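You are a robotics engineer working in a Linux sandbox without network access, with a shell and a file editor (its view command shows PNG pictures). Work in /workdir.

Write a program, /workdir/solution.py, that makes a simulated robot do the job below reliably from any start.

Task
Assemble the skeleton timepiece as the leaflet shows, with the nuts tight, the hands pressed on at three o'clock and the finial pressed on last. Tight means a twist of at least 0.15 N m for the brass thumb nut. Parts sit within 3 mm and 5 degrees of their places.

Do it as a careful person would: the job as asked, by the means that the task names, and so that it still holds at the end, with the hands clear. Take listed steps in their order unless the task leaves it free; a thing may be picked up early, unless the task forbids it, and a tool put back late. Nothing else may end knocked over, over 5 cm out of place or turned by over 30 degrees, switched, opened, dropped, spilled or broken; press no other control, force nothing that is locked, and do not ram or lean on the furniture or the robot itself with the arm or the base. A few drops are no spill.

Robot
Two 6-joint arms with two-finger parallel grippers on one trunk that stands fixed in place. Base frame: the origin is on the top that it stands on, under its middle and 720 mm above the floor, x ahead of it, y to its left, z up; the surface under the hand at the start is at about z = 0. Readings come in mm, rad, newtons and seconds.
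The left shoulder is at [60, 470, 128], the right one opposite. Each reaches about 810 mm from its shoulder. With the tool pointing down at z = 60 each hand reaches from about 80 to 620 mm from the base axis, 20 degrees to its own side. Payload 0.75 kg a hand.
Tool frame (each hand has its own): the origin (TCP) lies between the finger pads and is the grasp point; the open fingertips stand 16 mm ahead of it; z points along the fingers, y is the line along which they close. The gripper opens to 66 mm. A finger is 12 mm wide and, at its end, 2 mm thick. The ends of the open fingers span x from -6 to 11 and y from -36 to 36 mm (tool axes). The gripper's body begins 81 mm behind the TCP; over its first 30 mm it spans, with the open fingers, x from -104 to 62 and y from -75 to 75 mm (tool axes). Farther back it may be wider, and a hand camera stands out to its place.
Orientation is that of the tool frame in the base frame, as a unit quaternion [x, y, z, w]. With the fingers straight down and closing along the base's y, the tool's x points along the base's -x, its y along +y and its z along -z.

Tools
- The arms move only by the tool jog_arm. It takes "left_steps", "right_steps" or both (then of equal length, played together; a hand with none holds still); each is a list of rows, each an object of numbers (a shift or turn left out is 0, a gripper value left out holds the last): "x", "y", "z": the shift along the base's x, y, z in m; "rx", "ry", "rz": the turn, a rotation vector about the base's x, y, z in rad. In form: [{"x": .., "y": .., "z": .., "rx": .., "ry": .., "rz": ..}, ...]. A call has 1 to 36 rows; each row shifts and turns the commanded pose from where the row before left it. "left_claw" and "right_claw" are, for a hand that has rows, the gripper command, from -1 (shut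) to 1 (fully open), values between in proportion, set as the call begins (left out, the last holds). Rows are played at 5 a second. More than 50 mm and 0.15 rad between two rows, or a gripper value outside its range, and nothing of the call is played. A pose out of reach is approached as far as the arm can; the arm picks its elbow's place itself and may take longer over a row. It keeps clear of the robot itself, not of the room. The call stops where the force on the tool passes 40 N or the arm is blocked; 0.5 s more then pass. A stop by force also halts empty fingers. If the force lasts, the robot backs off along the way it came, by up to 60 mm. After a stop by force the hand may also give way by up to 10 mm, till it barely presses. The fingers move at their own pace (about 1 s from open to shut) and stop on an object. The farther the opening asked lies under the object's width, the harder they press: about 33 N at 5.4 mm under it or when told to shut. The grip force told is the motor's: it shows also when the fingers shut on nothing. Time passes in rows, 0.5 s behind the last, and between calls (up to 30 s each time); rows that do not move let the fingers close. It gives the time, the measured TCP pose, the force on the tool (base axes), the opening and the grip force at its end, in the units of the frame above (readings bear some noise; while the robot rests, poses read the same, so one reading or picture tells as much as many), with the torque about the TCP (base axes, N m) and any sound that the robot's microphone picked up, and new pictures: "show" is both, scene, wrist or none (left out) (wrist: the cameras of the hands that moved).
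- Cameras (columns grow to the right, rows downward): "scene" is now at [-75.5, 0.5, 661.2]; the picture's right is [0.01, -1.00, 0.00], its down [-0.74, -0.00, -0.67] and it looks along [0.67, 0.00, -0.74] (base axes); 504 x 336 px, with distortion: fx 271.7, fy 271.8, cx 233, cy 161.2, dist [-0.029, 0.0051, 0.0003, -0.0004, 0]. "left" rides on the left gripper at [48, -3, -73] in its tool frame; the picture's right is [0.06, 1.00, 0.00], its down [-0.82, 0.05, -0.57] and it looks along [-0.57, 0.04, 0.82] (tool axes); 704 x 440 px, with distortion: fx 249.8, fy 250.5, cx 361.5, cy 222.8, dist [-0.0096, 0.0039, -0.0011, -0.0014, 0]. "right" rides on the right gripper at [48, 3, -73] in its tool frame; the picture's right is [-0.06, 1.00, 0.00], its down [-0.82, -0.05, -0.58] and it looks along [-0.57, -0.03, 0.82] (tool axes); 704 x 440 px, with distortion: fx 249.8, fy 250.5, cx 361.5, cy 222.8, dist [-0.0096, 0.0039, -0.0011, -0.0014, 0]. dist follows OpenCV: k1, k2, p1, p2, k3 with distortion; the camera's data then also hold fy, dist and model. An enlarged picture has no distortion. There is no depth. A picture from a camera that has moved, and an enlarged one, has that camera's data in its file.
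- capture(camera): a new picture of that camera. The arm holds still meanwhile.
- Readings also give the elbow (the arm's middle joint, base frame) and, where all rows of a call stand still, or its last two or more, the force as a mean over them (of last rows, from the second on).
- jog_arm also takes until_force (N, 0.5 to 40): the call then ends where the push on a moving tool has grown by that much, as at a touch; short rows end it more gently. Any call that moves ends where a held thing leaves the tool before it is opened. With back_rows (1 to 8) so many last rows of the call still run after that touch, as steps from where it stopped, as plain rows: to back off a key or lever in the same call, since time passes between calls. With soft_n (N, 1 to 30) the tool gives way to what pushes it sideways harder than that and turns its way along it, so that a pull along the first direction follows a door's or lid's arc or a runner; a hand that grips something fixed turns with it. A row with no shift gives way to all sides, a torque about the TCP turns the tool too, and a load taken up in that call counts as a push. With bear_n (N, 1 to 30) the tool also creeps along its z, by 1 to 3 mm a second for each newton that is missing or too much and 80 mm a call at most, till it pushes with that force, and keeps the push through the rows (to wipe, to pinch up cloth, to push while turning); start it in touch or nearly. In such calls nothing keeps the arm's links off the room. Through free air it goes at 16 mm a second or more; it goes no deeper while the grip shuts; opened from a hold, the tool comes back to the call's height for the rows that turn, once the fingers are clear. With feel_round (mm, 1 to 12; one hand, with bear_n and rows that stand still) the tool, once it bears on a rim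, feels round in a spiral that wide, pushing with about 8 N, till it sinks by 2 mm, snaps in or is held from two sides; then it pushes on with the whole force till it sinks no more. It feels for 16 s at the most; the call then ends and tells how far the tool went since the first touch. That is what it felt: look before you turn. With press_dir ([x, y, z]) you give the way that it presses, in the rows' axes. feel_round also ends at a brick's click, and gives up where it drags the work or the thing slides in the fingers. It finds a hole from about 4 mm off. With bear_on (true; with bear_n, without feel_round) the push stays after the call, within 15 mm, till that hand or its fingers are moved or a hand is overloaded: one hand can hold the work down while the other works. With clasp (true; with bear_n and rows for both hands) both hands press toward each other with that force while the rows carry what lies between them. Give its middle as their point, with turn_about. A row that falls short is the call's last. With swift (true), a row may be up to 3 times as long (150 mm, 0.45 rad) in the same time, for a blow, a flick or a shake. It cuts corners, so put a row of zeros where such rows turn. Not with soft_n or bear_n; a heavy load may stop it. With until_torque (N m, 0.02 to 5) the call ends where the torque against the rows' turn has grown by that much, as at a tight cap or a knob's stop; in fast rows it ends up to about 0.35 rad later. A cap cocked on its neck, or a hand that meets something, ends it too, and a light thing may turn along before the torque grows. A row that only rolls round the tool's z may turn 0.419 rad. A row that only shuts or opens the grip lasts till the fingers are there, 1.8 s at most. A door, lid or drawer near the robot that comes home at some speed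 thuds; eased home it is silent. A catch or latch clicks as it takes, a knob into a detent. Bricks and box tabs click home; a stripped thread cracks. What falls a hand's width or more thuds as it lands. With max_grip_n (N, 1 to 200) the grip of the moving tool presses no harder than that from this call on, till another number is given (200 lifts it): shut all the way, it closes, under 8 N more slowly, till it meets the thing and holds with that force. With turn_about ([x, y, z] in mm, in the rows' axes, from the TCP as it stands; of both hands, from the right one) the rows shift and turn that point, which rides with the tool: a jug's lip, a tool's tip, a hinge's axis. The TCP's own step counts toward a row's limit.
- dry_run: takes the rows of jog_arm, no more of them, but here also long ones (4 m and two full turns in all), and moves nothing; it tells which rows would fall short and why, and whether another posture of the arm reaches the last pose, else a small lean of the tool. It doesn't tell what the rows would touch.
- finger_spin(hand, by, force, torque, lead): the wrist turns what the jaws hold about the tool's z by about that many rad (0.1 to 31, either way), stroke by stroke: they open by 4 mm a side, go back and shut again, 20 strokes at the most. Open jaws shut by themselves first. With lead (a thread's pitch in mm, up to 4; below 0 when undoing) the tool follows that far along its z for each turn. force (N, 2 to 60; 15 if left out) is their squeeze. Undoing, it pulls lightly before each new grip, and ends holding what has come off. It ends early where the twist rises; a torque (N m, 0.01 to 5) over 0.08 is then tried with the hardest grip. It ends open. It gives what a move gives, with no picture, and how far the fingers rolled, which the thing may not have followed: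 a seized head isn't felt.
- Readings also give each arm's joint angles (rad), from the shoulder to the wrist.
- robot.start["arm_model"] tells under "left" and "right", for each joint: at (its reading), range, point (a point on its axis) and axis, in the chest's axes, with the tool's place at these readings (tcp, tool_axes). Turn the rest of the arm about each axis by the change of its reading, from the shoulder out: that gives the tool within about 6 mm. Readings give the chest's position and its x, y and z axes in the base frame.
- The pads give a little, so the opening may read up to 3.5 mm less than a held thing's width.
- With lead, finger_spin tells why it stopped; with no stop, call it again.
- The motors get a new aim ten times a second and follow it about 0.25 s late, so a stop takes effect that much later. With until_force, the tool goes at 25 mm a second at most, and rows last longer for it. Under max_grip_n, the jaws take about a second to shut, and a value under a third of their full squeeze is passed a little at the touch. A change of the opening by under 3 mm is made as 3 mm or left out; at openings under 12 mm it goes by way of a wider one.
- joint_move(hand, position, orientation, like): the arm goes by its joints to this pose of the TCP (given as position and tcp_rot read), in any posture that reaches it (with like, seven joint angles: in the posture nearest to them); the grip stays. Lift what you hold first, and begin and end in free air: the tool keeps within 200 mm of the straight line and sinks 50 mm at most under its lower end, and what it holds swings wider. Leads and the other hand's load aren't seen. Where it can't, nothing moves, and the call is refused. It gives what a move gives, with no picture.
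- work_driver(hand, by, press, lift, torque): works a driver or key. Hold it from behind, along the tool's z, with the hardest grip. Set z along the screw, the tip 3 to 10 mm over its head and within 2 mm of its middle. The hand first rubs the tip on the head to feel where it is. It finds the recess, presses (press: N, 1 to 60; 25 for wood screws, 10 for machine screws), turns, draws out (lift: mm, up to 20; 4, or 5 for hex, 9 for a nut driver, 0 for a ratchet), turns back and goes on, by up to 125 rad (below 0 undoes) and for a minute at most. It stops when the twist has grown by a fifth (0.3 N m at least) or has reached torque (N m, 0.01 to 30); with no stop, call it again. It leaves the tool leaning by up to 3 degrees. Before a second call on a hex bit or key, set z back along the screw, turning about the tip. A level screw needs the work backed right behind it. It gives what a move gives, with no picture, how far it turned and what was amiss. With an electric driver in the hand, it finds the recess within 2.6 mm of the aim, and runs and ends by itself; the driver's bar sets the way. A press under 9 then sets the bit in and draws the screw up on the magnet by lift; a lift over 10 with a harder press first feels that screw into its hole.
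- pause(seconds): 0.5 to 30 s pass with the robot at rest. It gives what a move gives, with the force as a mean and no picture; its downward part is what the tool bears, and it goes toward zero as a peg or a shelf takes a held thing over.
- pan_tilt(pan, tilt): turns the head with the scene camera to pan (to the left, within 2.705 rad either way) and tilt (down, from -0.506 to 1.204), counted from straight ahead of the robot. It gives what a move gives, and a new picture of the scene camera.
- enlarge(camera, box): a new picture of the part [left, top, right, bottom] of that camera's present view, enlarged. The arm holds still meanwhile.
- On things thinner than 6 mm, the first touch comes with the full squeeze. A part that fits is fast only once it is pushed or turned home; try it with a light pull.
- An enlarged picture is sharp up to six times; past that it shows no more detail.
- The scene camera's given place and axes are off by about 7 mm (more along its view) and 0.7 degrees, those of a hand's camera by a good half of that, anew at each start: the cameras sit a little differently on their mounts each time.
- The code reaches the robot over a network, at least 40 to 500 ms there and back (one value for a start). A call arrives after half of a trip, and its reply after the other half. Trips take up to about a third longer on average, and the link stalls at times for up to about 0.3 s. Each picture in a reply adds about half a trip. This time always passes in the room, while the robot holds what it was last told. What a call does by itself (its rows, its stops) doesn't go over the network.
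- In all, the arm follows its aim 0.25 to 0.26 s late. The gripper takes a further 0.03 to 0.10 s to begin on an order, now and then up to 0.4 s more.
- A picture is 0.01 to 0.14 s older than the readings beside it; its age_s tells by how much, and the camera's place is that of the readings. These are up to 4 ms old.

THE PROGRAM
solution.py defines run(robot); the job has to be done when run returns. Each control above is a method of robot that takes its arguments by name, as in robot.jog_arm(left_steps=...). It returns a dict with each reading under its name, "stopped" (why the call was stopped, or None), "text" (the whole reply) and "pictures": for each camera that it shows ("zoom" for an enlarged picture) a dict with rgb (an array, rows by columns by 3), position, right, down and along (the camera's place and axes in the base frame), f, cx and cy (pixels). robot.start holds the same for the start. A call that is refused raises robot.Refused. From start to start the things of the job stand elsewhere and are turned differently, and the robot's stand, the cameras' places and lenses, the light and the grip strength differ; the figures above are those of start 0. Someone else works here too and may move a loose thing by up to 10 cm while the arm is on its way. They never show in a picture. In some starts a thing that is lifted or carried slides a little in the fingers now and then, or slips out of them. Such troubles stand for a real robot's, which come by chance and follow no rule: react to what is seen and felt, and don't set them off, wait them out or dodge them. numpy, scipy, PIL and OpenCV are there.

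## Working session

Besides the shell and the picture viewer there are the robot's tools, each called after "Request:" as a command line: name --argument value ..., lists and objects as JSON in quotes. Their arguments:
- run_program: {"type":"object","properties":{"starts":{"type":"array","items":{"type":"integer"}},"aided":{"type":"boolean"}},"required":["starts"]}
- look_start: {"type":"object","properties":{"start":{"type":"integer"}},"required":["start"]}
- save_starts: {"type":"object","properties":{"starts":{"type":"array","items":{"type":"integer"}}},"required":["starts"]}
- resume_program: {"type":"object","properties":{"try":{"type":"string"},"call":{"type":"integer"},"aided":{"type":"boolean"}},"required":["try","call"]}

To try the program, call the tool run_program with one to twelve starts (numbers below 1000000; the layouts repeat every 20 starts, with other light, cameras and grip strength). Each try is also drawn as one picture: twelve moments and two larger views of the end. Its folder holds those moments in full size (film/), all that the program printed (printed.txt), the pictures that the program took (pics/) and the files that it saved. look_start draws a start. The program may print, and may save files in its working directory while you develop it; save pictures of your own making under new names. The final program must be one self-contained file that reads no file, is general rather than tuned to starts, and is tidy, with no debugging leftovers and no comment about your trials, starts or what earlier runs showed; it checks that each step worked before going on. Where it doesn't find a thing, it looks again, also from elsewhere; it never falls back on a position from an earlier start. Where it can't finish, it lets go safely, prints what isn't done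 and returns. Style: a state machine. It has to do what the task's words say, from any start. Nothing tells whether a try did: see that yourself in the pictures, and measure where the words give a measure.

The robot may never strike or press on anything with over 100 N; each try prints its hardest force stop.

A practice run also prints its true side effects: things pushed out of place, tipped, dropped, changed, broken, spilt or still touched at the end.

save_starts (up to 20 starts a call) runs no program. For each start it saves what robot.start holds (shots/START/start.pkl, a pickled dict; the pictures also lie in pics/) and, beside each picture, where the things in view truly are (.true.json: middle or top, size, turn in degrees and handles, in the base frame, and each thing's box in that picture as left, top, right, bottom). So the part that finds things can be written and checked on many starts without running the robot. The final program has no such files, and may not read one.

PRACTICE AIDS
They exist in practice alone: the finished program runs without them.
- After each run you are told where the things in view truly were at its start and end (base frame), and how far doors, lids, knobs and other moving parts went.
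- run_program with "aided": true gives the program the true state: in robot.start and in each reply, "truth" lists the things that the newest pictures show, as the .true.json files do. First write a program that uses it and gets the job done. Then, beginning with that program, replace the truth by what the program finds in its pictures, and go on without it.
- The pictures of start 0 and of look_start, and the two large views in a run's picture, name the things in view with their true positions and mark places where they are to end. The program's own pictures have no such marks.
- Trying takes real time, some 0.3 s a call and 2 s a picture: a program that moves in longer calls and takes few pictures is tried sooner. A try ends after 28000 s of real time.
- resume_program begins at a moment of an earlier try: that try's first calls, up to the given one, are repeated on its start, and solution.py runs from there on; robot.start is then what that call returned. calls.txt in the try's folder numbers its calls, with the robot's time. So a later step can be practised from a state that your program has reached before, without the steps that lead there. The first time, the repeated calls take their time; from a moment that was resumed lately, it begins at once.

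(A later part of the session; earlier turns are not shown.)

```bash
cd /workdir && cat src/k_handle.py
```

```text
# ----------------------------------------------------------- handling a part

def surroundings(T, kind, margin):
    """Points round a part, for an enlarged picture to take in."""
    return (apply(T, kind.corners)[:, None] + margin * np.vstack([np.eye(3), -np.eye(3)])).reshape(-1, 3)


class Handling:
    """One arm carrying out one planned move of a part."""

    def __init__(self, scout, move):
        self.scout, self.scene = scout, scout.scene
        self.arm, self.part, self.kind, self.hold, self.goal = move.arm, move.part, move.part.kind, move.hold, move.goal
        self.part.T = self.part.T @ move.flip
        self.grip = self.planned_grip = move.grip
        self.final = move.final
        self.holding = self.on_post = self.tight = self.arm.snapped = False
        self.plate = self.scene.plate

    def aloft(self, T, height=CARRY_HEIGHT):
        """A pose of the tool, raised till neither it nor the part could meet anything."""
        lowest = min(apply(T @ inv(self.grip), self.kind.corners)[:, 2].min(), apply(T, TIP)[2])
        return raised(T, max(height - lowest, 0))

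    # Taking up

    def find_part(self, reach):
        """Finds the lying part anew, from where the hand is."""
        part = self.part
        picture = self.arm.picture(surroundings(part.T, self.kind, reach + 4))
        flat = abs(part.T[2, 2]) > 0.999
        fit = refine(picture, self.kind, part.T, self.scene.screens(part.middle, 60, part), reach, 0.01 if flat else 0.06, reach / 2, 0.7)
        trace('find', fit.support, fit.T[:3, 3], fit.T[:3, 3] - part.T[:3, 3], np.degrees(angle(fit.T[:3, 2], EZ))); mark((self.kind, fit.T))  #dev
        if fit.support < 0.45 * self.kind.plainness:
            return False
        part.T = turn_dial(picture, self.kind, fit.T)
        return True

    def reach_for(self, grip=None):
        """Brings the open fingers round the part, as planned or for another grip."""
        arm, part = self.arm, self.part
        self.grip = self.planned_grip if grip is None else grip
        self.scout.travel(arm, self.aloft(part.T @ self.grip), self.hold.opening)
        tip = apply(part.T @ self.grip, TIP)[2]
        for lift, reach in (max(80 - tip, 40), 14), (apply(part.T, self.kind.corners)[:, 2].max() + 8 - tip, 4):
            arm.glide(raised(part.T @ self.grip, lift))
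            if not self.find_part(reach):
                raise Mishap("it is not where it was")
        for lift, tolerance in (lift - 3, 1.5), (2, 1.5), (0, 1.1):
            T = raised(part.T @ self.grip, lift)
            for gain in (1, 0.7, 0.6, 0.6, 0):
                miss = apply(arm.tool(), PAD) - apply(T, PAD)
                aside = np.hypot(*miss[:2])
                trace('  reach', lift, gain, miss, arm.load()) if gain < 0.65 else 0  #dev
                if aside < tolerance and abs(miss[2]) < 1.1 + lift / 2:
                    break
                if miss[2] > 3 and (gain == 0 and lift < 3 or arm.load() > 10):
                    raise Mishap("the fingers were stopped on their way down")
                if 0 < gain < 1 and aside < tolerance + 0.5 and abs(miss[2]) > 2:
                    arm.sink(miss[2], PAD)
                elif gain:
                    arm.steer(T, PAD, 0.4 + lift / 6, gain)

    def shut(self, max_grip_n=200):
        arm = self.arm
        held = inv(arm.tool()) @ self.part.T
        arm.set_fingers(0, max_grip_n=max_grip_n)
        trace('shut', arm.opening, self.hold.width, (inv(self.part.T @ self.grip) @ arm.tool())[:3, 3], arm.force)  #dev
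        if not self.hold.least < arm.opening < self.hold.width + 2.5:
            raise Mishap("the fingers did not close on the part")
        self.grip = inv(pose(-EY * apply(held @ self.grip, PAD)[1]) @ held)
        self.holding = True

    def lift(self):
        arm = self.arm
        arm.follow(arm.line(arm.tool(), raised(arm.tool(), 30), 12) + arm.line(raised(arm.tool(), 30), self.aloft(arm.tool())))
        self.see_held(arm.picture(surroundings(arm.tool() @ inv(self.grip), self.kind, 8)))

    def see_held(self, picture, screens=()):
        """Finds how the part sits in the fingers. Unless it is plainly as it was, it is sought more widely."""
        tool = self.arm.tool()
        T, pad = tool @ inv(self.grip), apply(tool, PAD)
        axis, closing, away = T[:3, 2], tool[:3, 1], unit(pad - picture.eye)
        axes, rolls, fits = square_up(np.c_[cross(closing, axis), closing, axis]), self.kind in (ANCHOR, HOUR, MINUTE), []
        for spread in (1, 3):
            prior = stiffness([0.03, 0.05 * spread, 0.04 * spread ** rolls], [1.5 * spread, 1, 1.5 * spread], axes)
            steps = np.arange(-spread, spread + 1)
            guesses = [moved(T, np.r_[0.06 * i * closing + 0.09 * k * axis, 1.8 * j * away], pad)
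                       for i, j, k in product(steps, steps, steps if rolls else [0]) if abs(i) + abs(j) + abs(k) <= 2 * spread]
            fit = seek_edges(picture, self.kind.solids, guesses, apply(self.grip, PAD), prior, 2 * spread, screens, 2 * spread, T)
            fits.append((fit.support - 0.04 * spread, fit))
            if fit.support > 0.72 * self.kind.plainness:
                break
        fit = max(fits, key=lambda item: item[0])[1]
        change = inv(tool) @ fit.T @ inv(T) @ tool  #dev
        trace('held', fit.support, 'pad', apply(change, PAD) - PAD, 'turn', np.degrees(rotvec(change)), 'opening', self.arm.opening) if fit.support < 0.7 or np.abs(apply(change, PAD) - PAD).max() > 0.5 or np.abs(rotvec(change)).max() > 0.02 else 0; mark((self.kind, fit.T))  #dev
        if fit.support < 0.35 * self.kind.plainness:
            raise Mishap("the part is not seen in the fingers")
        self.part.T = turn_dial(picture, self.kind, fit.T)
        self.grip = inv(self.part.T) @ tool

    # Putting on a post

    def over(self, step, gap):
        """The tool's pose that holds the part's mouth so far above the post's tip."""
        return pose(self.bias) @ self.goal @ pose(EZ * (step.travel + gap)) @ self.grip

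    def see_plate(self, picture):
        before = self.plate.T
        if not self.plate.update(picture, [(self.kind.solids, self.part.T)]):
            raise Mishap("the plate is not where it was")
        self.goal = self.plate.T @ inv(before) @ self.goal

    def sight(self, step, span=50):
        """Sees plate and part in one picture, and notes where the part's mouth is from the post's tip."""
        arm = self.arm
        self.part.T = arm.tool() @ inv(self.grip)
        posts = apply(self.plate.T, [step.tip, self.plate.tip])
        picture = arm.picture(np.vstack([posts[0] + ring(span, -25, 8), posts[1] + ring(20, 0, 8),
                                         apply(self.part.T, np.vstack([step.mouth + ring(30, 15, 8), self.kind.corners]))]))
        self.see_held(picture, [(self.plate.shape, self.plate.T)])
        self.see_plate(picture)
        self.offset = apply(inv(self.plate.T), apply(self.part.T, step.mouth) - self.bias) - step.tip
        trace('offset', self.offset, 'tilt', np.degrees(rotvec(inv(self.goal) @ self.part.T)), arm.force)  #dev

    def track(self, step):
        """Begins to follow the plate, from where the scene has it."""
        self.goal = self.scene.plate.T @ inv(self.plate.T) @ self.goal
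        self.plate, self.bias = Tracker(self.arm, self.scene.assembly(), self.scene.plate.T, step.tip), np.zeros(3)

    def align(self, step):
        arm = self.arm
        self.track(step)
        self.scout.travel(arm, self.aloft(self.over(step, 25)))
        arm.glide(self.over(step, 22))
        self.sight(step, 200)
        arm.glide(self.over(step, 7), 8)
        self.sight(step)

    def hover(self, step, mouths, aside):
        """Brings the mouth into line with the post, a little above it."""
        for tolerance, gain in zip((0.5, 0.6, 0.7, 0.8, 1, 1.2, 1.5), (1, 0.7, 0.6, 0.6, 0.6, 0.6, 0.6)):
            tolerance = max(tolerance, np.linalg.norm(aside) / 3.5)
            if not 1.5 < self.offset[2] < 11:
                self.arm.sink(self.offset[2] - 6, PAD)
            elif np.hypot(*(self.offset - aside)[:2]) > tolerance:
                self.arm.steer(pose(aside) @ self.over(step, np.clip(self.offset[2], 4, 8)), mouths, 2.5, gain)
            else:
                return
            self.sight(step)

    def tap(self, step, mouths, aside):
        self.hover(step, mouths, aside)
        self.arm.sink(self.offset[2] + 9, PAD)
        self.sight(step)

    def back_off(self, step, trust):
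        """Lifts the part off the post's tip. Where it was stopped tells how deep in the picture the tip truly is."""
        ray = apply(self.plate.T, step.tip) - self.arm.camera()[:3, 3]
        if abs(self.offset[2]) < 3.5:
            self.bias = self.bias + trust * self.offset[2] * ray / ray[2]
        trace('blocked; bias', self.bias)  #dev
        self.arm.sink(-17, PAD, True)
        self.sight(step)

    def engage(self, step, mouths):
        """Taps the part onto the tip of a post. One that goes on only a little way first feels how high the tip is."""
        if step.bite < 3:
            self.tap(step, mouths, 4.3 * self.arm.tool()[:3, 1] * [1, 1, 0])
            self.back_off(step, 1)
        for aside in np.vstack([np.zeros((3, 3)), ring(1.3, 0, 4)]):
            self.tap(step, mouths, aside)
            if self.offset[2] > -step.bite:
                trace('stir')  #dev
                self.arm.stir()
                self.sight(step)
            if self.offset[2] < -step.bite:
                return
            self.back_off(step, 0.7 * (step.bite > 3))
        raise Mishap("the part did not go on its post")

    def slide_down(self, step, gap):
        arm = self.arm
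        arm.follow(arm.line(arm.tool(arm.due), self.over(step, gap), 6), touching=True)
        self.sight(step)

    def insert(self, step):
        mouths = [apply(inv(self.grip), step.mouth)]
        self.engage(step, mouths)
        if self.kind is BRIDGE:
            self.slide_down(BRIDGE_END, 6)
            self.engage(BRIDGE_END, mouths + [apply(inv(self.grip), BRIDGE_END.mouth)])
        self.on_post = True

    def seat(self, step):
        """Slides the part down to its seat. Where it hangs on the way, it is worked round till it drops."""
        if self.kind.keyed and self.kind is not BRIDGE and self.offset[2] + step.travel > 9:
            self.slide_down(step, 8 - step.travel)
            self.point(step)
        self.slide_down(step, (1.5 if step.fixing == "PRESS" else 0.5) - step.travel)
        self.point(step)
        for radius in (0, 1.5, 2.5, 3.5):
            gap = self.offset[2] + step.travel
            if gap < 3:
                break
            self.arm.sink(min(gap, 3), PAD, True)
            if radius:
                self.arm.wiggle(radius)
            self.sight(step)

    def misturn(self, step):
        """How far the held part is turned on its post and, if it is to be pressed on, cocked; zero where that is slight."""
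        pressed, keyed = step.fixing == "PRESS", self.kind.keyed and self.kind is not BRIDGE
        error = rotvec(self.arm.tool() @ inv(self.grip) @ inv(self.goal)) * [pressed, pressed, keyed]
        return error * (np.abs(error) > rad([4.5, 4.5, 1.2]))

    def point(self, step):
        """Turns the held part on its post till it is straight. A clock hand is looked at closely for that."""
        arm = self.arm
        for _ in range(4):
            if self.kind in (HOUR, MINUTE):
                self.grip = turn(-EZ * rotvec(inv(self.part.T) @ self.see_seated(step).T)[2]) @ self.grip
            if arm.snapped or not self.misturn(step).any():
                return
            T = moved(arm.tool(arm.due), np.r_[-0.85 * self.misturn(step), 0, 0, 0], apply(self.goal, step.mouth))
            arm.follow([arm.joints(arm.reachable(T))] * 2, touching=True)
            self.sight(step)

    def bear_down(self, step, point):
        """Presses harder each time, till the part snaps home, the fingers slide or the arm can do no more.

        The finial cocks easily, so it is worked round under the load.
        """
        arm = self.arm
        top = apply(arm.tool(), point)[2]
        with suppress(Mishap):
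            for _ in range(12):
                if arm.snapped or apply(arm.tool(), point)[2] < top - 6 or arm.load() > 22:
                    return
                arm.push(5 if arm.load() < 2 else 3, point)
                trace('  push', _, 'sunk', top - apply(arm.tool(), point)[2], 'load', arm.load(), arm.force, _tr(_NAMES[self.kind.name]))  #dev
                if self.kind is FINIAL and arm.load() > 6 and not arm.snapped:
                    arm.stir(0.6, 0)
                    trace('  stirred', 'sunk', top - apply(arm.tool(), point)[2], 'load', arm.load(), arm.force, _tr(_NAMES[self.kind.name]))  #dev
                if self.holding and not arm.snapped and (self.misturn(step).any() or apply(arm.tool(), point)[2] < top - 4):
                    self.sight(step)
                    self.point(step)

    def press(self, step):
        self.seat(step)
        self.bear_down(step, apply(inv(self.grip), step.mouth))

    def tamp(self, step):
        """Presses on top of the free part with the fingertips, which straddle the pin if that stands out."""
        arm = self.arm
        self.withdraw()
        leans = rad([0, 10, 20, 30])
        grips = np.array([pose(EZ * (self.kind.height + 3), tool_axes(0, lean)) @ pose(-TIP - EX * min(20 * lean, 4)) for lean in leans])
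        grips = (SPINS[:, None] @ grips).reshape(-1, 4, 4)
        costs = pose_costs(arm, self.scene, self.goal @ grips, self.hold.opening, 40, self.part) + 20 * np.tile(leans, len(SPINS))
        costs += 4 * np.linalg.norm(grips[:, :3, 0] - self.planned_grip[:3, 0], axis=1)
        self.reach_for(grips[costs.argmin()])
        corner = apply(inv(self.grip), EZ * (self.kind.height + 3))
        arm.set_fingers(0 if self.kind is FINIAL else 4.8)
        arm.sink(apply(inv(self.part.T) @ arm.tool(), corner)[2] - self.kind.height + 1, corner)
        trace('tamp', np.degrees(angle(self.grip[:3, 2], -EZ)), apply(inv(self.part.T) @ arm.tool(), corner), _tr(_NAMES[self.kind.name]))  #dev
        self.bear_down(step, corner)
        arm.relax()
        arm.sink(-8, corner)
        arm.set_fingers(self.hold.opening)

    def let_go(self):
        arm = self.arm
        with suppress(Mishap):
            arm.relax()
        arm.set_fingers(min(OPEN, self.hold.width + 8), max_grip_n=200)
        self.holding = False
        arm.glide(raised(arm.tool(), 25), 12)

    def see_seated(self, step):
        """Finds how high the part sits on its post and which way it points; gives its fit."""
        picture = self.arm.picture(surroundings(self.goal, self.kind, 25))
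        self.part.T = self.part.T if self.holding else self.goal
        self.see_plate(picture)
        post, keyed = apply(self.plate.T, step.tip), self.kind in (ANCHOR, HOUR, MINUTE)
        guesses = [moved(self.goal, np.r_[EZ * yaw, EZ * height], post)
                   for height in np.arange(-2, 15, 2) for yaw in np.arange(-3 * keyed, 3 * keyed + 1) * 0.09]
        prior, screens = stiffness([0.02, 0.02, 0.1], [1, 1, 3]), [(self.plate.shape, self.plate.T)]
        fit = seek_edges(picture, self.kind.solids, guesses, self.kind.centre, prior, 1.5, screens, 4)
        if keyed:
            guesses = [fit.T @ turn(EZ * yaw) for yaw in np.arange(-4, 5) * 0.035]
            fit = max((fit_edges([picture], self.kind.solids, T, self.kind.centre, prior, (3, 2, 2), screens) for T in guesses),
                      key=lambda fit: fit.support)
        fit.T = turn_dial(picture, self.kind, fit.T)
        trace('check', fit.support, (inv(self.goal) @ fit.T)[:3, 3], np.degrees(rotvec(inv(self.goal) @ fit.T)), _tr(_NAMES.get(self.kind.name, self.kind.name), self.goal[:3, 3])); mark((self.kind, fit.T))  #dev
        return fit

    def inspect(self, step, near):
        """How far the free part is above its seat, and how far it points aside.

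        It is seen from where the hand is, if that is near, else from the side.
        """
        fit = self.see_seated(step) if near and self.kind is not BRIDGE else None
        for bearing in (0, 0.7 * self.arm.sign):
            if fit is None or fit.support < 0.5 * self.kind.plainness:
                self.withdraw()
                self.scout.view(self.arm, apply(self.goal, self.kind.centre), 215, bearing, rad(30), rad(20))
                fit = self.see_seated(step)
        if fit.support < 0.4 * self.kind.plainness:
            self.on_post = False
            raise Mishap("the part is not seen on its post")
        self.part.T, error = fit.T, inv(self.goal) @ fit.T
        return error[2, 3], abs(rotvec(error)[2]) * self.kind.keyed

    def plate_has_strayed(self):
        posts = [[*post, STUD_TOP] for post in STUDS]
        return np.linalg.norm(apply(self.plate.T, posts) - apply(self.scene.plate.T, posts), axis=1).max() > 6

    # Putting on the bench

    def lay_down(self):
        arm = self.arm
        self.scout.travel(arm, self.aloft(self.goal @ self.grip))
        arm.glide(raised(self.goal @ self.grip, 25))
        self.see_held(arm.picture(surroundings(arm.tool() @ inv(self.grip), self.kind, 8)))
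        for lift in (8, -2):
            arm.steer(raised(self.goal @ self.grip, lift), PAD)
        self.part.T, self.part.relays = self.goal, self.part.relays + 1
        self.let_go()

    def choose_free_place(self):
        """Makes the goal a free place where the part can be laid as it is held."""
        tilts = self.kind.resting_tilts()
        ways = [(tilt, way) for tilt in tilts for way in (1, -1)]
        places = self.scene.free_places(self.part)
        goals = np.concatenate([lying(self.kind, place, way * tilt) for tilt, way in ways for place in places])
        spin = turn(EZ * -heading(cross(self.grip[:3, 1], EZ)))
        costs = pose_costs(self.arm, self.scene, goals @ spin @ self.grip, min(OPEN, self.hold.width + 8), 30, self.part)
        self.goal = goals[(costs + 20 * (goals[:, 2, 2] < 0.99)).argmin()] @ spin

    def withdraw(self):
        """Lifts the hand straight up, clear of everything."""
        arm = self.arm
        for height in (CARRY_HEIGHT, CARRY_HEIGHT - 15, CARRY_HEIGHT - 30):
            T = self.aloft(arm.tool(), height) if self.holding else raised(arm.tool(), max(height - apply(arm.tool(), TIP)[2], 0))
            if arm.leeway(T) > 0:
                break
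        arm.glide(T)
```

```bash
cd /workdir && cat src/z_job.py src/j_scout.py
```

```text
# --------------------------------------------------------------------- job

MAX_MISHAPS, MAX_REGRIPS = 5, 4


class State(Enum):
    CALIBRATE = auto()
    SURVEY = auto()
    CHOOSE = auto()
    LOCATE = auto()
    SEARCH = auto()
    PICK = auto()
    RELAY = auto()
    ALIGN = auto()
    INSERT = auto()
    SEAT = auto()
    SCREW = auto()
    PRESS = auto()
    TAMP = auto()
    CHECK = auto()
    REGRIP = auto()
    RECOVER = auto()
    FINISH = auto()
    DONE = auto()


class Job:
    """The state machine. The method of each state does its work and gives the next state."""

    def __init__(self, robot):
        self.scout = Scout(robot)
        self.scene = self.scout.scene
        self.done = self.mishaps = self.searches = self.regrips = 0
        self.handling = self.last_seen = None
        self.plate_in_doubt, self.faults = False, []

    def run(self, state=State.CALIBRATE):
        while state is not State.DONE:
            try:
                state = getattr(self, state.name.lower())()
            except Mishap as mishap:
                print(f"step {self.done + 1}, {state.name.lower()}: {mishap}")
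                if self.done >= FRAGILE: return  #dev
                self.mishaps += 1
                self.plate_in_doubt |= state in (State.ALIGN, State.INSERT, State.SEAT, State.SCREW, State.PRESS, State.TAMP, State.CHECK)
                if self.mishaps > MAX_MISHAPS + 3:
                    state = State.FINISH
                elif state not in (State.CALIBRATE, State.SURVEY):
                    state = State.RECOVER

    @property
    def step(self):
        return LEAFLET[self.done]

    def calibrate(self):
        for arm in self.scout.arms:
            self.scout.rest(arm)
        for arm in self.scout.arms:
            self.scout.calibrate(arm)
        return State.SURVEY

    def survey(self):
        self.scout.survey(KINDS + [BRIDGE])
        trace('missing', [kind.name for kind in self.scout.missing(KINDS + [BRIDGE])], len(self.scene.parts))  #dev
        return State.CHOOSE

    def choose(self):
        if self.done == STOP: return State.DONE  #dev
        if self.done == len(LEAFLET) or self.mishaps > MAX_MISHAPS:
            return State.FINISH
        if self.plate_in_doubt:
            return State.LOCATE
        if self.handling:
            return State.CHECK
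        parts = [part for part in self.scene.parts if part.kind is self.step.kind and not part.mounted]
        if not parts:
            return State.SEARCH
        move = min((plan_move(self.scout.arms, self.scene, part, self.step) for part in parts), key=lambda move: move.cost)
        if move.cost >= NEVER:
            self.lose(move.part)
            raise Mishap("found no way to take it")
        trace('==', self.step.kind.name, move.arm.side, 'final' if move.final else 'relay', 'cost', move.cost, 'pitch', round(np.degrees(move.hold.pitch)), 'h', apply(move.hold.T, PAD)[2])  #dev
        self.handling = Handling(self.scout, move)
        return State.PICK

    def locate(self):
        self.scout.locate_plate()
        self.plate_in_doubt = False
        return State.CHOOSE

    def lose(self, part):
        self.scene.parts.remove(part)
        self.scout.false_leads.append(part)
        self.last_seen = np.r_[part.middle[:2], 20]

    def search(self):
        """Looks for the step's part: where it was last seen, round there, then everywhere from other sides."""
        self.searches += 1
        wanted, bearing = [self.step.kind], (0, 0.8, -0.8)[self.searches % 3]
        if self.searches > 8:
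            return State.FINISH
        if self.last_seen is None:
            self.scout.survey(wanted, bearing)
            self.scout.false_leads.clear()
        else:
            self.scout.sweep([self.last_seen], wanted)
            if self.scout.missing(wanted):
                self.scout.sweep(self.last_seen + ring(110, 0, 4, 0.5), wanted, bearing)
            self.last_seen = None
        return State.CHOOSE

    def pick(self):
        handling = self.handling
        self.scene.failed_grips.append(handling.part.T @ handling.grip)
        handling.reach_for()
        handling.shut()
        handling.lift()
        self.scene.failed_grips.pop()
        return State.ALIGN if self.handling.final else State.RELAY

    def relay(self):
        self.handling.lay_down()
        self.handling.withdraw()
        self.handling = None
        return State.CHOOSE

    def align(self):
        self.handling.align(self.step)
        return State.INSERT

    def insert(self):
        self.handling.insert(self.step)
        return State[self.step.fixing]

    def seat(self):
        self.handling.seat(self.step)
        return State.CHECK

    def screw(self):
        if self.handling.holding:
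            self.handling.let_go()
        self.handling.withdraw()
        self.handling = Screwing(self.scout, self.handling.part, self.step)
        self.handling.tighten()
        return State.CHECK

    def press(self):
        self.handling.press(self.step)
        return State.CHECK

    def tamp(self):
        self.handling.tamp(self.step)
        return State.CHECK

    def check(self):
        """Lets go and looks. A part that is not as it should be is worked on again, unless it is fast."""
        handling, near, name = self.handling, self.handling.holding, self.step.kind.name
        if near:
            handling.let_go()
        else:
            handling.track(self.step)
        gap, askew = handling.inspect(self.step, near)
        fixed = {"SEAT": True, "SCREW": handling.tight, "PRESS": handling.arm.snapped}[self.step.fixing]
        if self.step.fixing == "PRESS" and fixed:
            self.faults += [f"the {name} points aside"] * bool(askew > rad(5))
        elif gap > 2.2 or askew > rad(3) or not fixed:
            self.regrips += 1
            if self.regrips <= MAX_REGRIPS:
                tampable = self.step.fixing == "PRESS" and gap < 5 and askew < rad(2.5)
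                return State.TAMP if tampable and self.regrips % 2 else State.REGRIP
            if gap > 3:
                return State.FINISH
            self.faults.append(f"the {name} may be loose or point aside")
        handling.part.T, handling.part.mounted = self.scene.plate.T @ inv(handling.plate.T) @ handling.goal, True
        self.plate_in_doubt = handling.plate_has_strayed()
        self.done += 1
        self.mishaps = self.searches = self.regrips = 0
        self.handling = self.last_seen = None
        handling.withdraw()
        return State.CHOOSE

    def regrip(self):
        """Takes hold again of a part that sits badly on its post."""
        if self.step.kind is not NUT:
            self.handling.withdraw()
            self.handling.reach_for()
            self.handling.shut()
            self.handling.sight(self.step)
        return State[self.step.fixing]

    def recover(self):
        """Frees the hand. A part on its post stays there, one that is still held is laid aside, any other is sought anew."""
        handling = self.handling
        if handling:
            arm = handling.arm
            handling.holding &= arm.opening > handling.hold.least
            if handling.holding and not handling.on_post:
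                handling.withdraw()
                handling.choose_free_place()
                return State.RELAY
            if handling.holding:
                handling.let_go()
            arm.set_fingers(handling.hold.opening)
            handling.withdraw()
            if not handling.on_post:
                self.lose(handling.part)
                self.handling = None
        return State.CHOOSE

    def finish(self):
        for arm in self.scout.arms:
            with suppress(Mishap):
                arm.set_fingers(OPEN)
                arm.glide(raised(arm.tool(), max(CARRY_HEIGHT - apply(arm.tool(), TIP)[2], 0)))
            with suppress(Mishap):
                self.scout.rest(arm)
        if self.faults or self.done < len(LEAFLET):
            print("not done:", ", ".join(self.faults + [step.kind.name for step in LEAFLET[self.done:]]))
        return State.DONE


def run(robot):
    Job(robot).run()
# ------------------------------------------------------- getting about, looking

# Views of the plate for the left arm (mirrored for the right): place on the plate, distance, bearing, lean.
PLATE_VIEWS = [((0, 0), 330, 0, 10), ((0, 60), 230, -50, 15), ((0, 0), 250, -70, 30), ((0, -30), 200, -20, 35),
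               ((0, 60), 280, -150, 0), ((0, 40), 330, 40, 5), ((-20, 30), 170, -60, 25), ((0, 30), 260, -10, 15),
               ((0, 20), 300, -40, 5), ((0, 50), 220, 20, 20)]
CELLS = [(200, 130), (350, 130), (500, 130), (500, 380), (350, 380), (200, 380)]


class Scout:
    """Moves the arms about above the bench, and keeps the scene up to date with their cameras."""

    def __init__(self, robot):
        self.arms = [Arm(robot, "left"), Arm(robot, "right")]
        self.calibration = Calibration(self.arms)
        self.scene = Scene()
        self.false_leads = []

    @staticmethod
    def rest(arm):
        point = arm.shoulder * [1, 0.85, 0] + [220, 0, 260]
        T = pose(point, tool_axes(arm.bearing(point), 0))
        if np.linalg.norm(arm.tool()[:3, 3] - point) > 40:
            arm.travel(T)

    def travel(self, arm, T, opening=None):
        """Takes one arm to a pose, with the other out of its way."""
        self.rest(self.arms[1 - self.arms.index(arm)])
        arm.travel(T, opening)

    def nearest_arm(self, point):
        return min(self.arms, key=lambda arm: np.linalg.norm(arm.shoulder - point))

    def view(self, arm, point, distance, bearing=0.0, lean=0.1, slant=0.17):
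        """Takes the camera to where it sees a point, as nearly in the wanted way as it can."""
        X, room = hand_points(OPEN)
        ways = [(abs(extra) + 0.3 * pull + farther / 150, farther, pull, extra)
                for extra in rad(np.arange(-10, 50, 5)) for pull in (0, 0.3, 0.6, 1) for farther in (0, 20, 45, 80)]
        for _, farther, pull, extra in sorted(ways):
            T = arm.viewpoint(point, distance + farther, bearing + pull * wrap(arm.bearing(point) - bearing), lean + extra, slant)
            hand = apply(T, X)
            if arm.leeway(T) > 0.15 and hand[:, 2].min() > CARRY_HEIGHT and (self.scene.distances(hand) - room).min() > 10:
                self.travel(arm, T, OPEN)
                return True
        return False

    # The plate

    def sight_plate(self, arm, view, reach):
        """Looks at the plate in one way, and learns from it if it shows well."""
        (x, y), distance, bearing, lean = view
        if not self.view(arm, apply(self.scene.plate.T, [x, -arm.sign * y, 20]), distance, -arm.sign * rad(bearing), rad(lean)):
            return False
        shape = self.scene.assembly()
        fit = seek_plate(arm.picture(), arm.mat, shape, self.scene.plate.T, reach)
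        if fit is None:
            return False
        picture = arm.picture(apply(fit.T, PLATE.corners))
        fit = fit_edges([picture], shape, fit.T, np.zeros(3), stiffness(0.02, 5), (6, 4, 3, 2, 2))
        if fit.support < 0.7:
            return False
        self.scene.move_plate(self.calibration.learn(arm, fit))
        return True

    def calibrate(self, arm):
        arm.find_mount()
        good = 0
        for view in PLATE_VIEWS:
            good += self.sight_plate(arm, view, 40 if good else 150)
            if good == 6:
                break
        if good < 3:
            raise Mishap("the plate was not made out")
        arm.gauge_friction()

    def locate_plate(self):
        """Finds the plate anew, in case it was moved."""
        self.calibration.forget_plate()
        seen = 0
        for view, arm in product(PLATE_VIEWS[:4], self.arms):
            seen += self.sight_plate(arm, view, 30 if seen else 120)
            if seen == 2:
                return
        raise Mishap("the plate was not made out")

    # The parts

    def missing(self, kinds):
        """Those of the kinds of which fewer parts are known than the leaflet needs."""
        known = [part.kind for part in self.scene.parts]
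        return [kind for kind in kinds if known.count(kind) < sum(step.kind is kind for step in LEAFLET)]

    def accept(self, guess):
        """Notes a guessed part, unless its place is taken, it has twice proved false there, or all of its kind are mounted."""
        kind, middle = guess.kind, apply(guess.T, guess.kind.centre)
        taken = any(np.linalg.norm(middle - part.middle) < 9 for part in self.scene.parts)
        failures = sum(part.kind is kind and np.linalg.norm(middle - part.middle) < 9 for part in self.false_leads)
        mounted = sum(part.kind is kind and part.mounted for part in self.scene.parts)
        if taken or failures > 1 or mounted == sum(step.kind is kind for step in LEAFLET):
            return False
        self.scene.parts.append(Thing(kind, guess.T))
        return True

    def examine(self, spots, wanted, bearing):
        """Looks closely at spots (each with the picture that showed it); gives the looks that left doubt."""
        doubts, tried = [], []
        for seen_in, point in spots:
            near = [other for other in tried if np.linalg.norm(point - other) < 12]
            near += [doubt for doubt in doubts if np.linalg.norm(point - doubt.point) < 24]
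            arm = self.nearest_arm(point)
            if near or self.scene.accounts_for(seen_in, point) or not set(self.missing(wanted)) - {BRIDGE}:
                continue
            tried.append(point)
            if self.view(arm, point, 220, bearing, slant=0.45):
                sighting = Sighting(arm.picture(point + ring(52, 0, 8)), arm.mat, point)
                while not self.scene.accounts_for(sighting.picture, point):
                    guess = sighting.identify(KINDS, self.scene.things(), False)
                    if not (guess and guess.trust > 0.66 and self.accept(guess)):
                        doubts.append(sighting)
                        break
        return doubts

    def resolve(self, doubts, wanted):
        """Tries the missing kinds, in any posture, on close looks that showed no part standing flat."""
        weak = []
        for sighting in doubts:
            kinds = [kind for kind in self.missing(wanted) if kind is not BRIDGE]
            if kinds and not self.scene.accounts_for(sighting.picture, sighting.point):
                guess = sighting.identify(kinds, self.scene.things(), True)
                if guess and guess.trust > 0.55 and not (guess.trust > 0.7 and self.accept(guess)):
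                    weak.append(guess)
        for guess in sorted(weak, key=lambda guess: -guess.trust):
            if self.missing([guess.kind]):
                self.accept(guess)

    def sweep(self, points, wanted, bearing=0.0):
        """Looks down on these points, then closely at what stands out there; gives the wide pictures."""
        views, doubts, faint = [], [], []
        for arm in self.arms:
            spots = []
            for point in points:
                if self.nearest_arm(point) is arm and self.view(arm, point, 330, bearing):
                    picture = arm.picture()
                    views.append((picture, arm.mat))
                    if BRIDGE in self.missing(wanted):
                        fit = seek_bridge(picture, arm.mat, pose(point), 200, self.scene.things())
                        if fit and fit.support > 0.6:
                            self.scene.parts.append(Thing(BRIDGE, fit.T))
                    spots += [(strength, picture, picture.on_level(picture.project(spot), 24)[0])
                              for spot, strength in bench_plan(picture, arm.mat).spots(self.scene.things(), 385)]
            doubts += self.examine([spot[1:] for spot in spots if spot[0] > 0.6], wanted, bearing)
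            faint += [spot for spot in spots if spot[0] <= 0.6]
        self.resolve(doubts, wanted)
        faint = [spot[1:] for spot in sorted(faint, key=lambda spot: -spot[0]) if not self.scene.accounts_for(*spot[1:])]
        self.resolve(self.examine(faint[:6], wanted, bearing), wanted)
        return views

    def survey(self, wanted, bearing=0.0):
        points = [np.array([x, side * y, 20.0]) for side in (1, -1) for x, y in CELLS]
        self.scene.map_clutter(self.sweep(points, wanted, bearing))
```

```bash
cd /workdir && cat src/h_scene.py src/i_grasp.py src/g_plate.py
```

```text
# ------------------------------------------------------------------- scene

BENCH, BENCH_HALF, BENCH_DENSITY = np.array([400.0, 0, 12]), np.array([320, 560]), 0.7
CARRY_HEIGHT, MAT_BEVEL = 150, 2.5


def bench_plan(picture, mat):
    return Plan(picture, mat, BENCH, BENCH_HALF, BENCH_DENSITY)


def signed_distance(mask):
    out, within = (cv2.distanceTransform(m.astype(np.uint8), cv2.DIST_L2, 5) for m in (~mask, mask))
    return np.minimum(out, 1000) / BENCH_DENSITY - np.minimum(within, 1000) / BENCH_DENSITY


class Scene:
    """What is known to be on the bench: the plate, the parts, the mat, and low or bulky clutter."""

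    def __init__(self):
        self.plate = Thing(PLATE, pose([400, 0, PLATE_LEVEL]))
        self.parts, self.failed_grips = [], []
        self.maps, self.mat_back = None, 525

    def things(self, without=None):
        return [thing for thing in [self.plate] + self.parts if thing is not without]

    def screens(self, point, reach, without=None):
        return [(thing.kind.solids, thing.T) for thing in self.things(without)
                if np.linalg.norm(thing.middle - point) < reach + thing.kind.radius]

    def assembly(self):
        """The shape of the plate with what is mounted on it."""
        return PLATE_MARKS + [Mounted(part.kind.solids, inv(self.plate.T) @ part.T) for part in self.parts if part.mounted]

    def move_plate(self, T):
        shift = T @ inv(self.plate.T)
        for thing in [self.plate] + [part for part in self.parts if part.mounted]:
            thing.T = shift @ thing.T

    def accounts_for(self, picture, point):
        """Whether a known part is seen at a point."""
        return any(picture.covers(apply(part.T, part.kind.corners), point, 4) for part in self.parts)

    def map_clutter(self, views):
        """Marks what no view shows as ground and no known thing accounts for."""
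        blue = ground = low = strange = False
        for picture, mat in views:
            plan = bench_plan(picture, mat)
            near, unknown = plan.within(430), ~plan.covered(self.things())
            blue, ground = blue | plan.blue & near, ground | (plan.ground > 0.7) & near
            low = low | (plan.small() > 0.5) & unknown & near
            strange = strange | (plan.strange() > 0.5) & unknown
        blue = cv2.morphologyEx(blue.astype(np.uint8), cv2.MORPH_OPEN, np.ones((15, 15), np.uint8))
        mat = cv2.fillConvexPoly(np.zeros_like(blue), cv2.boxPoints(cv2.minAreaRect(cv2.findNonZero(blue))).astype(np.int32), 1)
        covered = np.zeros_like(blue)
        cv2.fillConvexPoly(covered, cv2.convexHull(self.cells(apply(self.plate.T, PLATE.corners))), 1)
        masks = mat > 0, low & ~ground, bulky(strange & ~ground & (covered == 0), BENCH_DENSITY)
        self.maps = np.dstack([signed_distance(mask) for mask in masks]) - [MAT_BEVEL, 0, 0]
        self.mat_back = plan.points[mat > 0][:, 0].max()

    @staticmethod
    def cells(X):
        cells = (np.clip(X[..., :2] - BENCH[:2], -BENCH_HALF, BENCH_HALF - 3) + BENCH_HALF) * BENCH_DENSITY
        return np.round(cells).astype(np.int32)

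    def aside(self, X):
        """How far points are, seen from above, from the mat, from low clutter and from bulky things."""
        if self.maps is None:
            return np.zeros(len(X)), np.full(len(X), 100.0), self.mat_back + 10 - X[:, 0]
        cells = self.cells(X)
        return self.maps[cells[:, 1], cells[:, 0]].T

    def free_places(self, part):
        """The roomiest level place for a part in each of some stretches of the bench."""
        X = np.array([[x, y, 35.0] for x in range(170, 500, 10) for y in range(-300, 300, 10)])
        mat, low, bulk = self.aside(X)
        gaps = [thing.kind.distance(apply(inv(thing.T), X - EZ * 15)) for thing in self.things(part)]
        room = np.minimum.reduce(gaps + [low + 8, bulk - 20, np.abs(mat) + 14]) - min(part.kind.radius, 30)
        X[:, 2], merit = np.where(mat < 0, MAT, TABLE), np.minimum(room, 30) - 0.02 * np.abs(X[:, 0] - 300) - 5 * (mat > 0)
        stretches = [np.flatnonzero((X[:, 1] >= y) & (X[:, 1] < y + 120) & (room > 10)) for y in range(-300, 300, 120)]
        return [X[stretch[merit[stretch].argmax()]] for stretch in stretches if len(stretch)]

    def distances(self, X, without=None):
        """How far each point is from everything (up to 25 mm), and how far from bulky things if they stand upright.

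        Bulky things rise behind the mat at least as steeply as the leaflet. Height over the mat
        or the table counts for more than other distances, as it is known better.
        """
        flat = X.reshape(-1, 3)
        z, (mat, low, bulk) = flat[:, 2], self.aside(flat)
        d = np.minimum.reduce([2.4 * (z - TABLE), outside(mat, 2.4 * (z - MAT), -999, 0), outside(low, z, -99, 24),
                               np.maximum(bulk - 8, 0.57 * z - 0.82 * (flat[:, 0] - self.mat_back - 8))])
        for thing in self.things(without):
            corners = apply(thing.T, thing.kind.corners)
            near = np.flatnonzero(z < corners[:, 2].max() + 25)
            near = near[((flat[near, :2] > corners.min(0)[:2] - 25) & (flat[near, :2] < corners.max(0)[:2] + 25)).all(1)]
            d[near] = np.minimum(d[near], thing.kind.distance(apply(inv(thing.T), flat[near])))
        return np.stack([np.minimum(d, 25), outside(bulk - 8, z, -99, 93)]).reshape(2, *X.shape[:-1])


@lru_cache(64)
def hand_points(opening):
    """Points on the fingers and the gripper's body (tool frame), and the extra room that each needs."""
    points, room = [], []
    for back in (0, 3, 7, 12, 18, 25, 33, 42, 52, 62):
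        for side in (-1, 1):
            a, b, c, d = finger_section(back, opening, side)
            rim = [a, b, c, d, (a + c) / 2, (b + d) / 2] + [(a + b) / 2, (c + d) / 2, (3 * b + d) / 4, (b + 3 * d) / 4] * (back > 20)
            points += rim
            room += [0.06 * back] * len(rim)
    body = [(x, y, -81) for x in np.linspace(-104, 62, 10) for y in np.linspace(-75, 75, 9)]
    body += [(x, y, z) for z in (-100, -125) for x in (-104, 70) for y in np.linspace(-75, 75, 9)]
    body += [(x, y, -68) for x in (38, 62) for y in (-22, 0, 22)]
    return np.vstack([points, body]), np.r_[room, [9] * len(body)]


# ------------------------------------------------------------ grasp planning

PAD = TIP - 4 * EZ
SPINS = np.array([turn(EZ * a) for a in rad(np.arange(0, 360, 11.25))])
# Round parts lie in the fingers like octagons: they stay as they are only at every fourth spin.
UNSTEADINESS = np.tile([12, 7, 0, 7], 8)
NEVER = 1000.0


class Hold:
    """A way of holding a part: the tool's pose in the part's frame, closing along y."""

    def __init__(self, kind, band, pitch, height, aside=0):
        radius, low, high = band
        self.pitch, self.width = pitch, 2 * radius
        self.opening, self.least = min(OPEN, self.width + 13), 0.92 * self.width - 3.5
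        self.T = pose(EZ * height, tool_axes(0, pitch)) @ pose(-PAD - aside * EX)
        x, _, z = apply(inv(self.T), np.outer(np.arange(low + 0.25, high, 0.5), EZ)).T
        back = TIP[2] - z
        self.contact = 0.5 * ((back > 1) & (back < 24) & (x > -1 - 0.35 * back) & (x < 6 + 0.2 * back)).sum()
        self.cost = 12 * np.exp(-self.contact / 4) + 1.5 * abs(aside)
        self.others = [solid for solid in kind.solids if kind is not BRIDGE and (isinstance(solid, Slab) or solid.r0 > radius + 0.6)]

    def spin_costs(self, kind):
        """What it costs, for each of the SPINS, that the shut fingers come near the rest of the part or may turn it."""
        if kind is BRIDGE:
            return np.where(SPINS[:, 1, 0] < -0.999, 0, NEVER)
        X = placed((SPINS if kind.keyed else SPINS[:1]) @ self.T, hand_points(self.width)[0])
        gap = np.minimum.reduce([solid.distance(X).min(-1) for solid in self.others] + [np.full(len(X), 9)])
        return np.where(gap < 1, NEVER, np.maximum(3.5 - gap, 0) ** 2) + UNSTEADINESS * kind.keyed


@lru_cache(None)
def holds(kind):
    """The ways of holding a kind of part. The smallest parts may also be held near the fingers' edge."""
    found = []
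    for band in kind.bands:
        radius, low, high = band
        heights = np.linspace(low + 1, high - 1, int(np.clip((high - low) / 2.2, 4, 7)))
        asides = (0, -2.2, 2.2) if kind.height < 15 and radius < 7 else (0,)
        found += [Hold(kind, band, *way) for way in product(rad(np.arange(-170, 181, 10)), heights, asides)]
    return [hold for hold in found if hold.contact >= 3]


def placed(poses, X):
    return X @ np.swapaxes(poses[..., :3, :3], -1, -2) + poses[..., None, :3, 3]


def pose_costs(arm, scene, poses, opening, lift, without):
    """How awkward and how cramped each pose of the tool is, coming down to it from `lift` mm above."""
    costs = np.full(len(poses), NEVER)
    lean = np.arccos(-np.clip(poses[:, 2, 2], -1, 1))
    leeway = np.minimum(arm.leeway(poses), arm.leeway(raised(poses, lift)))
    able = np.flatnonzero((lean < rad(62)) & (leeway > 0.08))
    if len(able):
        X, room = hand_points(opening)
        hand = placed(poses[able], X)
        tips = np.concatenate([hand[:, :36] + EZ * z for z in (10, 22, 36)], axis=1)
        gaps = np.minimum((scene.distances(hand, without) - room).min(2), scene.distances(tips, without).min(2))
        sure, possible = 0.25 * np.maximum(6 - gaps, 0) ** 2 + 8 * np.maximum(1 - gaps, 0)
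        costs[able] = (sure + np.minimum(possible, 28) + 4 * lean[able] ** 2 + 30 * np.maximum(0.35 - leeway[able], 0) ** 2
                       + 0.15 * np.abs(arm.joints(poses[able])[:, 5]))
    return costs


class Move:
    """A planned move of one part: the tool's pose in the part's frame, and where the part is to go."""

    def __init__(self, cost, arm, part, hold=None, flip=None, grip=None, goal=None):
        self.cost, self.arm, self.part, self.hold, self.flip, self.grip, self.goal = cost, arm, part, hold, flip, grip, goal
        self.final = False


class Planner:
    """Finds the best way for one arm to take up a part and to put it down elsewhere."""

    def __init__(self, arm, scene, part, T):
        self.arm, self.scene, self.part = arm, scene, part
        self.picks, kind = [], part.kind
        flips = [np.eye(4)] + [pose(2 * kind.centre, rot(EX * np.pi))] * kind.reversible
        for hold in holds(kind):
            for flip in flips:
                poses = T @ flip @ SPINS @ hold.T
                if poses[:, 2, 2].min() < -0.45:
                    costs = hold.cost + hold.spin_costs(kind) + 25 * poses[:, 2, 1] ** 2 * (abs(T[2, 2]) < 0.5)
                    for failed in scene.failed_grips:
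                        costs += 30 * np.exp(-((poses - failed)[:, :3] ** 2).sum(1) @ [1.5, 1.5, 1.5, 1 / 600])
                    able = costs < NEVER
                    costs[able] += pose_costs(arm, scene, poses[able], hold.opening, 60, part)
                    if costs.min() < NEVER:
                        self.picks.append((hold, flip, costs))
        self.picks.sort(key=lambda pick: pick[2].min())

    def best(self, goals, lift, keyed, extra=0):
        """The best move to one of these poses of the part, each with an extra cost; if keyed, goal k goes with spin k."""
        best = Move(NEVER, self.arm, self.part)
        for hold, flip, picks in self.picks:
            if picks.min() >= best.cost:
                break
            puts = extra + pose_costs(self.arm, self.scene, goals @ hold.T, min(OPEN, hold.width + 8), lift, self.part)
            i, j = ((picks + puts).argmin(),) * 2 if keyed else (picks.argmin(), puts.argmin())
            if picks[i] + puts[j] < best.cost:
                best = Move(picks[i] + puts[j], self.arm, self.part, hold, flip, SPINS[i] @ hold.T, goals[j] @ inv(SPINS[i]))
        return best

    def to_seat(self, step):
        """A clock hand is held with its pointer toward the camera, where the fingers don't hide it."""
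        facing = -SPINS[:, 0, 0]
        unseen = np.where(facing > 0.6, 16 * (1 - facing), NEVER) * (step.kind in (HOUR, MINUTE))
        move = self.best(self.scene.plate.T @ step.seat @ SPINS, step.travel + step.mouth[2] + 20, step.kind.keyed, unseen)
        move.final = True
        return move


def lying(kind, place, tilt):
    """The poses, one for each of the SPINS, in which a part rests on a place at a tilt about its y."""
    R = rot(EY * tilt)
    return pose(place) @ SPINS @ pose(EZ * -((kind.corners - kind.centre) @ R[2]).min() - R @ kind.centre, R)


def plan_move(arms, scene, part, step):
    """The best move for a part: to its seat, or to a free place from where that is easier."""
    planners = [Planner(arm, scene, part, part.T) for arm in arms]
    best = min((planner.to_seat(step) for planner in planners), key=lambda move: move.cost)
    if best.cost < 14 or part.kind is BRIDGE:
        return best
    kind, places, total = part.kind, scene.free_places(part), best.cost - 8
    relays = []
    for place in places:
        T = lying(kind, place, 0)[0] @ turn(rotvec(scene.plate.T @ step.seat))
        relays.append((min((planner.best(T @ SPINS, 30, kind.keyed) for planner in planners), key=lambda move: move.cost), T))
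    for relay, T in sorted(relays, key=lambda item: item[0].cost):
        if relay.cost < total - 2:
            onward = min(Planner(arm, scene, part, T).to_seat(step).cost for arm in arms)
            if relay.cost + onward < total:
                best, total = relay, relay.cost + onward
    tilt = np.arccos(abs(part.T[2, 2]) if kind.reversible else np.clip(part.T[2, 2], -1, 1))
    sideways = [other for other in kind.resting_tilts() if 0 < other < tilt + 0.4]
    if total > 45 and sideways and places:
        goals = np.concatenate([lying(kind, place, way * sideways[0]) for place in places for way in (1, -1)])
        relay = min((planner.best(goals, 30, False) for planner in planners), key=lambda move: move.cost)
        if relay.cost + 20 + 40 * part.relays * (sideways[0] > tilt - 0.4) < total:
            return relay
    return best


# ------------------------------------------------- the plate and calibration

PLATE_MARKS = PLATE_BODY[1:] + PLATE_POSTS


def seek_plate(picture, mat, shape, near, reach):
    """Looks for the plate in a wide picture, within reach of a pose; gives its fit or None."""
    plan, T = Plan(picture, mat, near[:3, 3], reach + 190, 0.35), near
    for reach, step in (reach, 0.12), (20, 0.03):
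        area, T = max((plan.match(PLATE, T @ turn(EZ * k * step), reach) for k in range(-4, 5)), key=lambda m: m[0])
    if area < 9000:
        return None
    scale = picture.scale(T[:3, 3])
    reaches = np.round(np.array([12, 12, 9, 6, 4, 3]) * scale) + 1
    fit = fit_edges([picture], PLATE_BODY[:1], T, np.zeros(3), stiffness(0.05, 15), reaches)
    guesses = [fit.T @ pose(shift) for shift in np.vstack([np.zeros(3), 5 * np.eye(3), -5 * np.eye(3)])]
    fit = max((fit_edges([picture], PLATE_BODY[:1] + shape, T, np.zeros(3), stiffness(0.05, 10), (6, 5, 4, 3, 3, 2)) for T in guesses),
              key=lambda fit: fit.support)
    return fit if fit.support > 0.6 else None


class Tracker:
    """Follows the plate, with what is mounted on it, through one arm's pictures taken near one post."""

    def __init__(self, arm, shape, T, tip):
        self.arm, self.shape, self.T, self.tip = arm, shape, T, tip
        self.doubt, self.tool = np.linalg.inv(stiffness(0.02, 4)), None

    def update(self, picture, screens):
        tool = self.arm.tool()
        gone = 0 if self.tool is None else np.linalg.norm((tool - self.tool)[:3, 3]) + 60 * np.linalg.norm(rotvec(tool @ inv(self.tool)))
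        doubt = self.doubt + np.linalg.inv(stiffness(0.004, 0.5 + 0.025 * gone))
        reach = min(3 * np.sqrt(doubt.diagonal()[3:].max()), 12)
        away = unit(apply(self.T, self.tip) - picture.eye)
        guesses = [pose(away * depth) @ self.T for depth in (np.arange(-7, 8, 3.5) if reach > 6 else [0])]
        fit = seek_edges(picture, self.shape, guesses, self.tip, np.linalg.inv(doubt), reach, screens, 3, self.T)
        trace('plate', fit.support, fit.count, apply(fit.T, self.tip) - apply(self.T, self.tip), np.degrees(rotvec(fit.T))) if fit.support < 0.6 or np.abs(apply(fit.T, self.tip) - apply(self.T, self.tip)).max() > 0.8 else 0; mark((PLATE, fit.T))  #dev
        if fit.support > 0.42:
            self.T, self.tool, self.doubt = fit.T, tool, np.linalg.inv(np.linalg.inv(doubt) + fit.information / 3)
        return fit.support > 0.42


class Calibration:
    """Learns the arms' errors and the plate's place from views of the plate (a Kalman filter)."""

    def __init__(self, arms):
        self.arms = arms
        self.x = np.zeros(3 + 12 * len(arms))
        self.P = np.diag(np.r_[500, 500, 1, np.tile([0.03, 0.02, 0.02, 0.05, 0.03, 0.05] + [0.007] * 3 + [1.2] * 3, len(arms))] ** 2)

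    @staticmethod
    def plate_at(x):
        return pose([x[0], x[1], PLATE_LEVEL], rot(EZ * x[2]))

    def forget_plate(self):
        self.P[:3], self.P[:, :3] = 0, 0
        self.P[:3, :3] = np.diag([500.0, 500, 1]) ** 2

    def share(self, arm):
        first = 3 + 12 * self.arms.index(arm)
        return slice(first, first + 12)

    def learn(self, arm, fit):
        """Takes in a fit of the plate in the arm's latest picture; gives the plate's pose."""
        seen, pivot, own = inv(arm.camera()) @ fit.T, apply(inv(fit.T), fit.pivot), self.share(arm)

        def misfit(x):
            T, plate = arm.camera(x[own]) @ seen, self.plate_at(x)
            return np.r_[rotvec(T[:3, :3] @ plate[:3, :3].T), apply(T, pivot) - apply(plate, pivot)]

        x = self.x
        for _ in range(4):
            r = misfit(x)
            H = np.stack([(misfit(x + 1e-5 * e) - r) / 1e-5 for e in np.eye(len(x))], 1)
            jitter = H[:, own][:, :6] * [0.002, 0.002, 0.002, 0.004, 0.003, 0.008]
            noise = 2 * np.linalg.inv(fit.information + stiffness(1, 300)) + jitter @ jitter.T
            gain = self.P @ H.T @ np.linalg.inv(H @ self.P @ H.T + noise)
            x = self.x - gain @ (r + H @ (self.x - x))
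        self.x, self.P = x, self.P - gain @ H @ self.P
        for each in self.arms:
            each.errors = x[self.share(each)]
        return self.plate_at(x)
```

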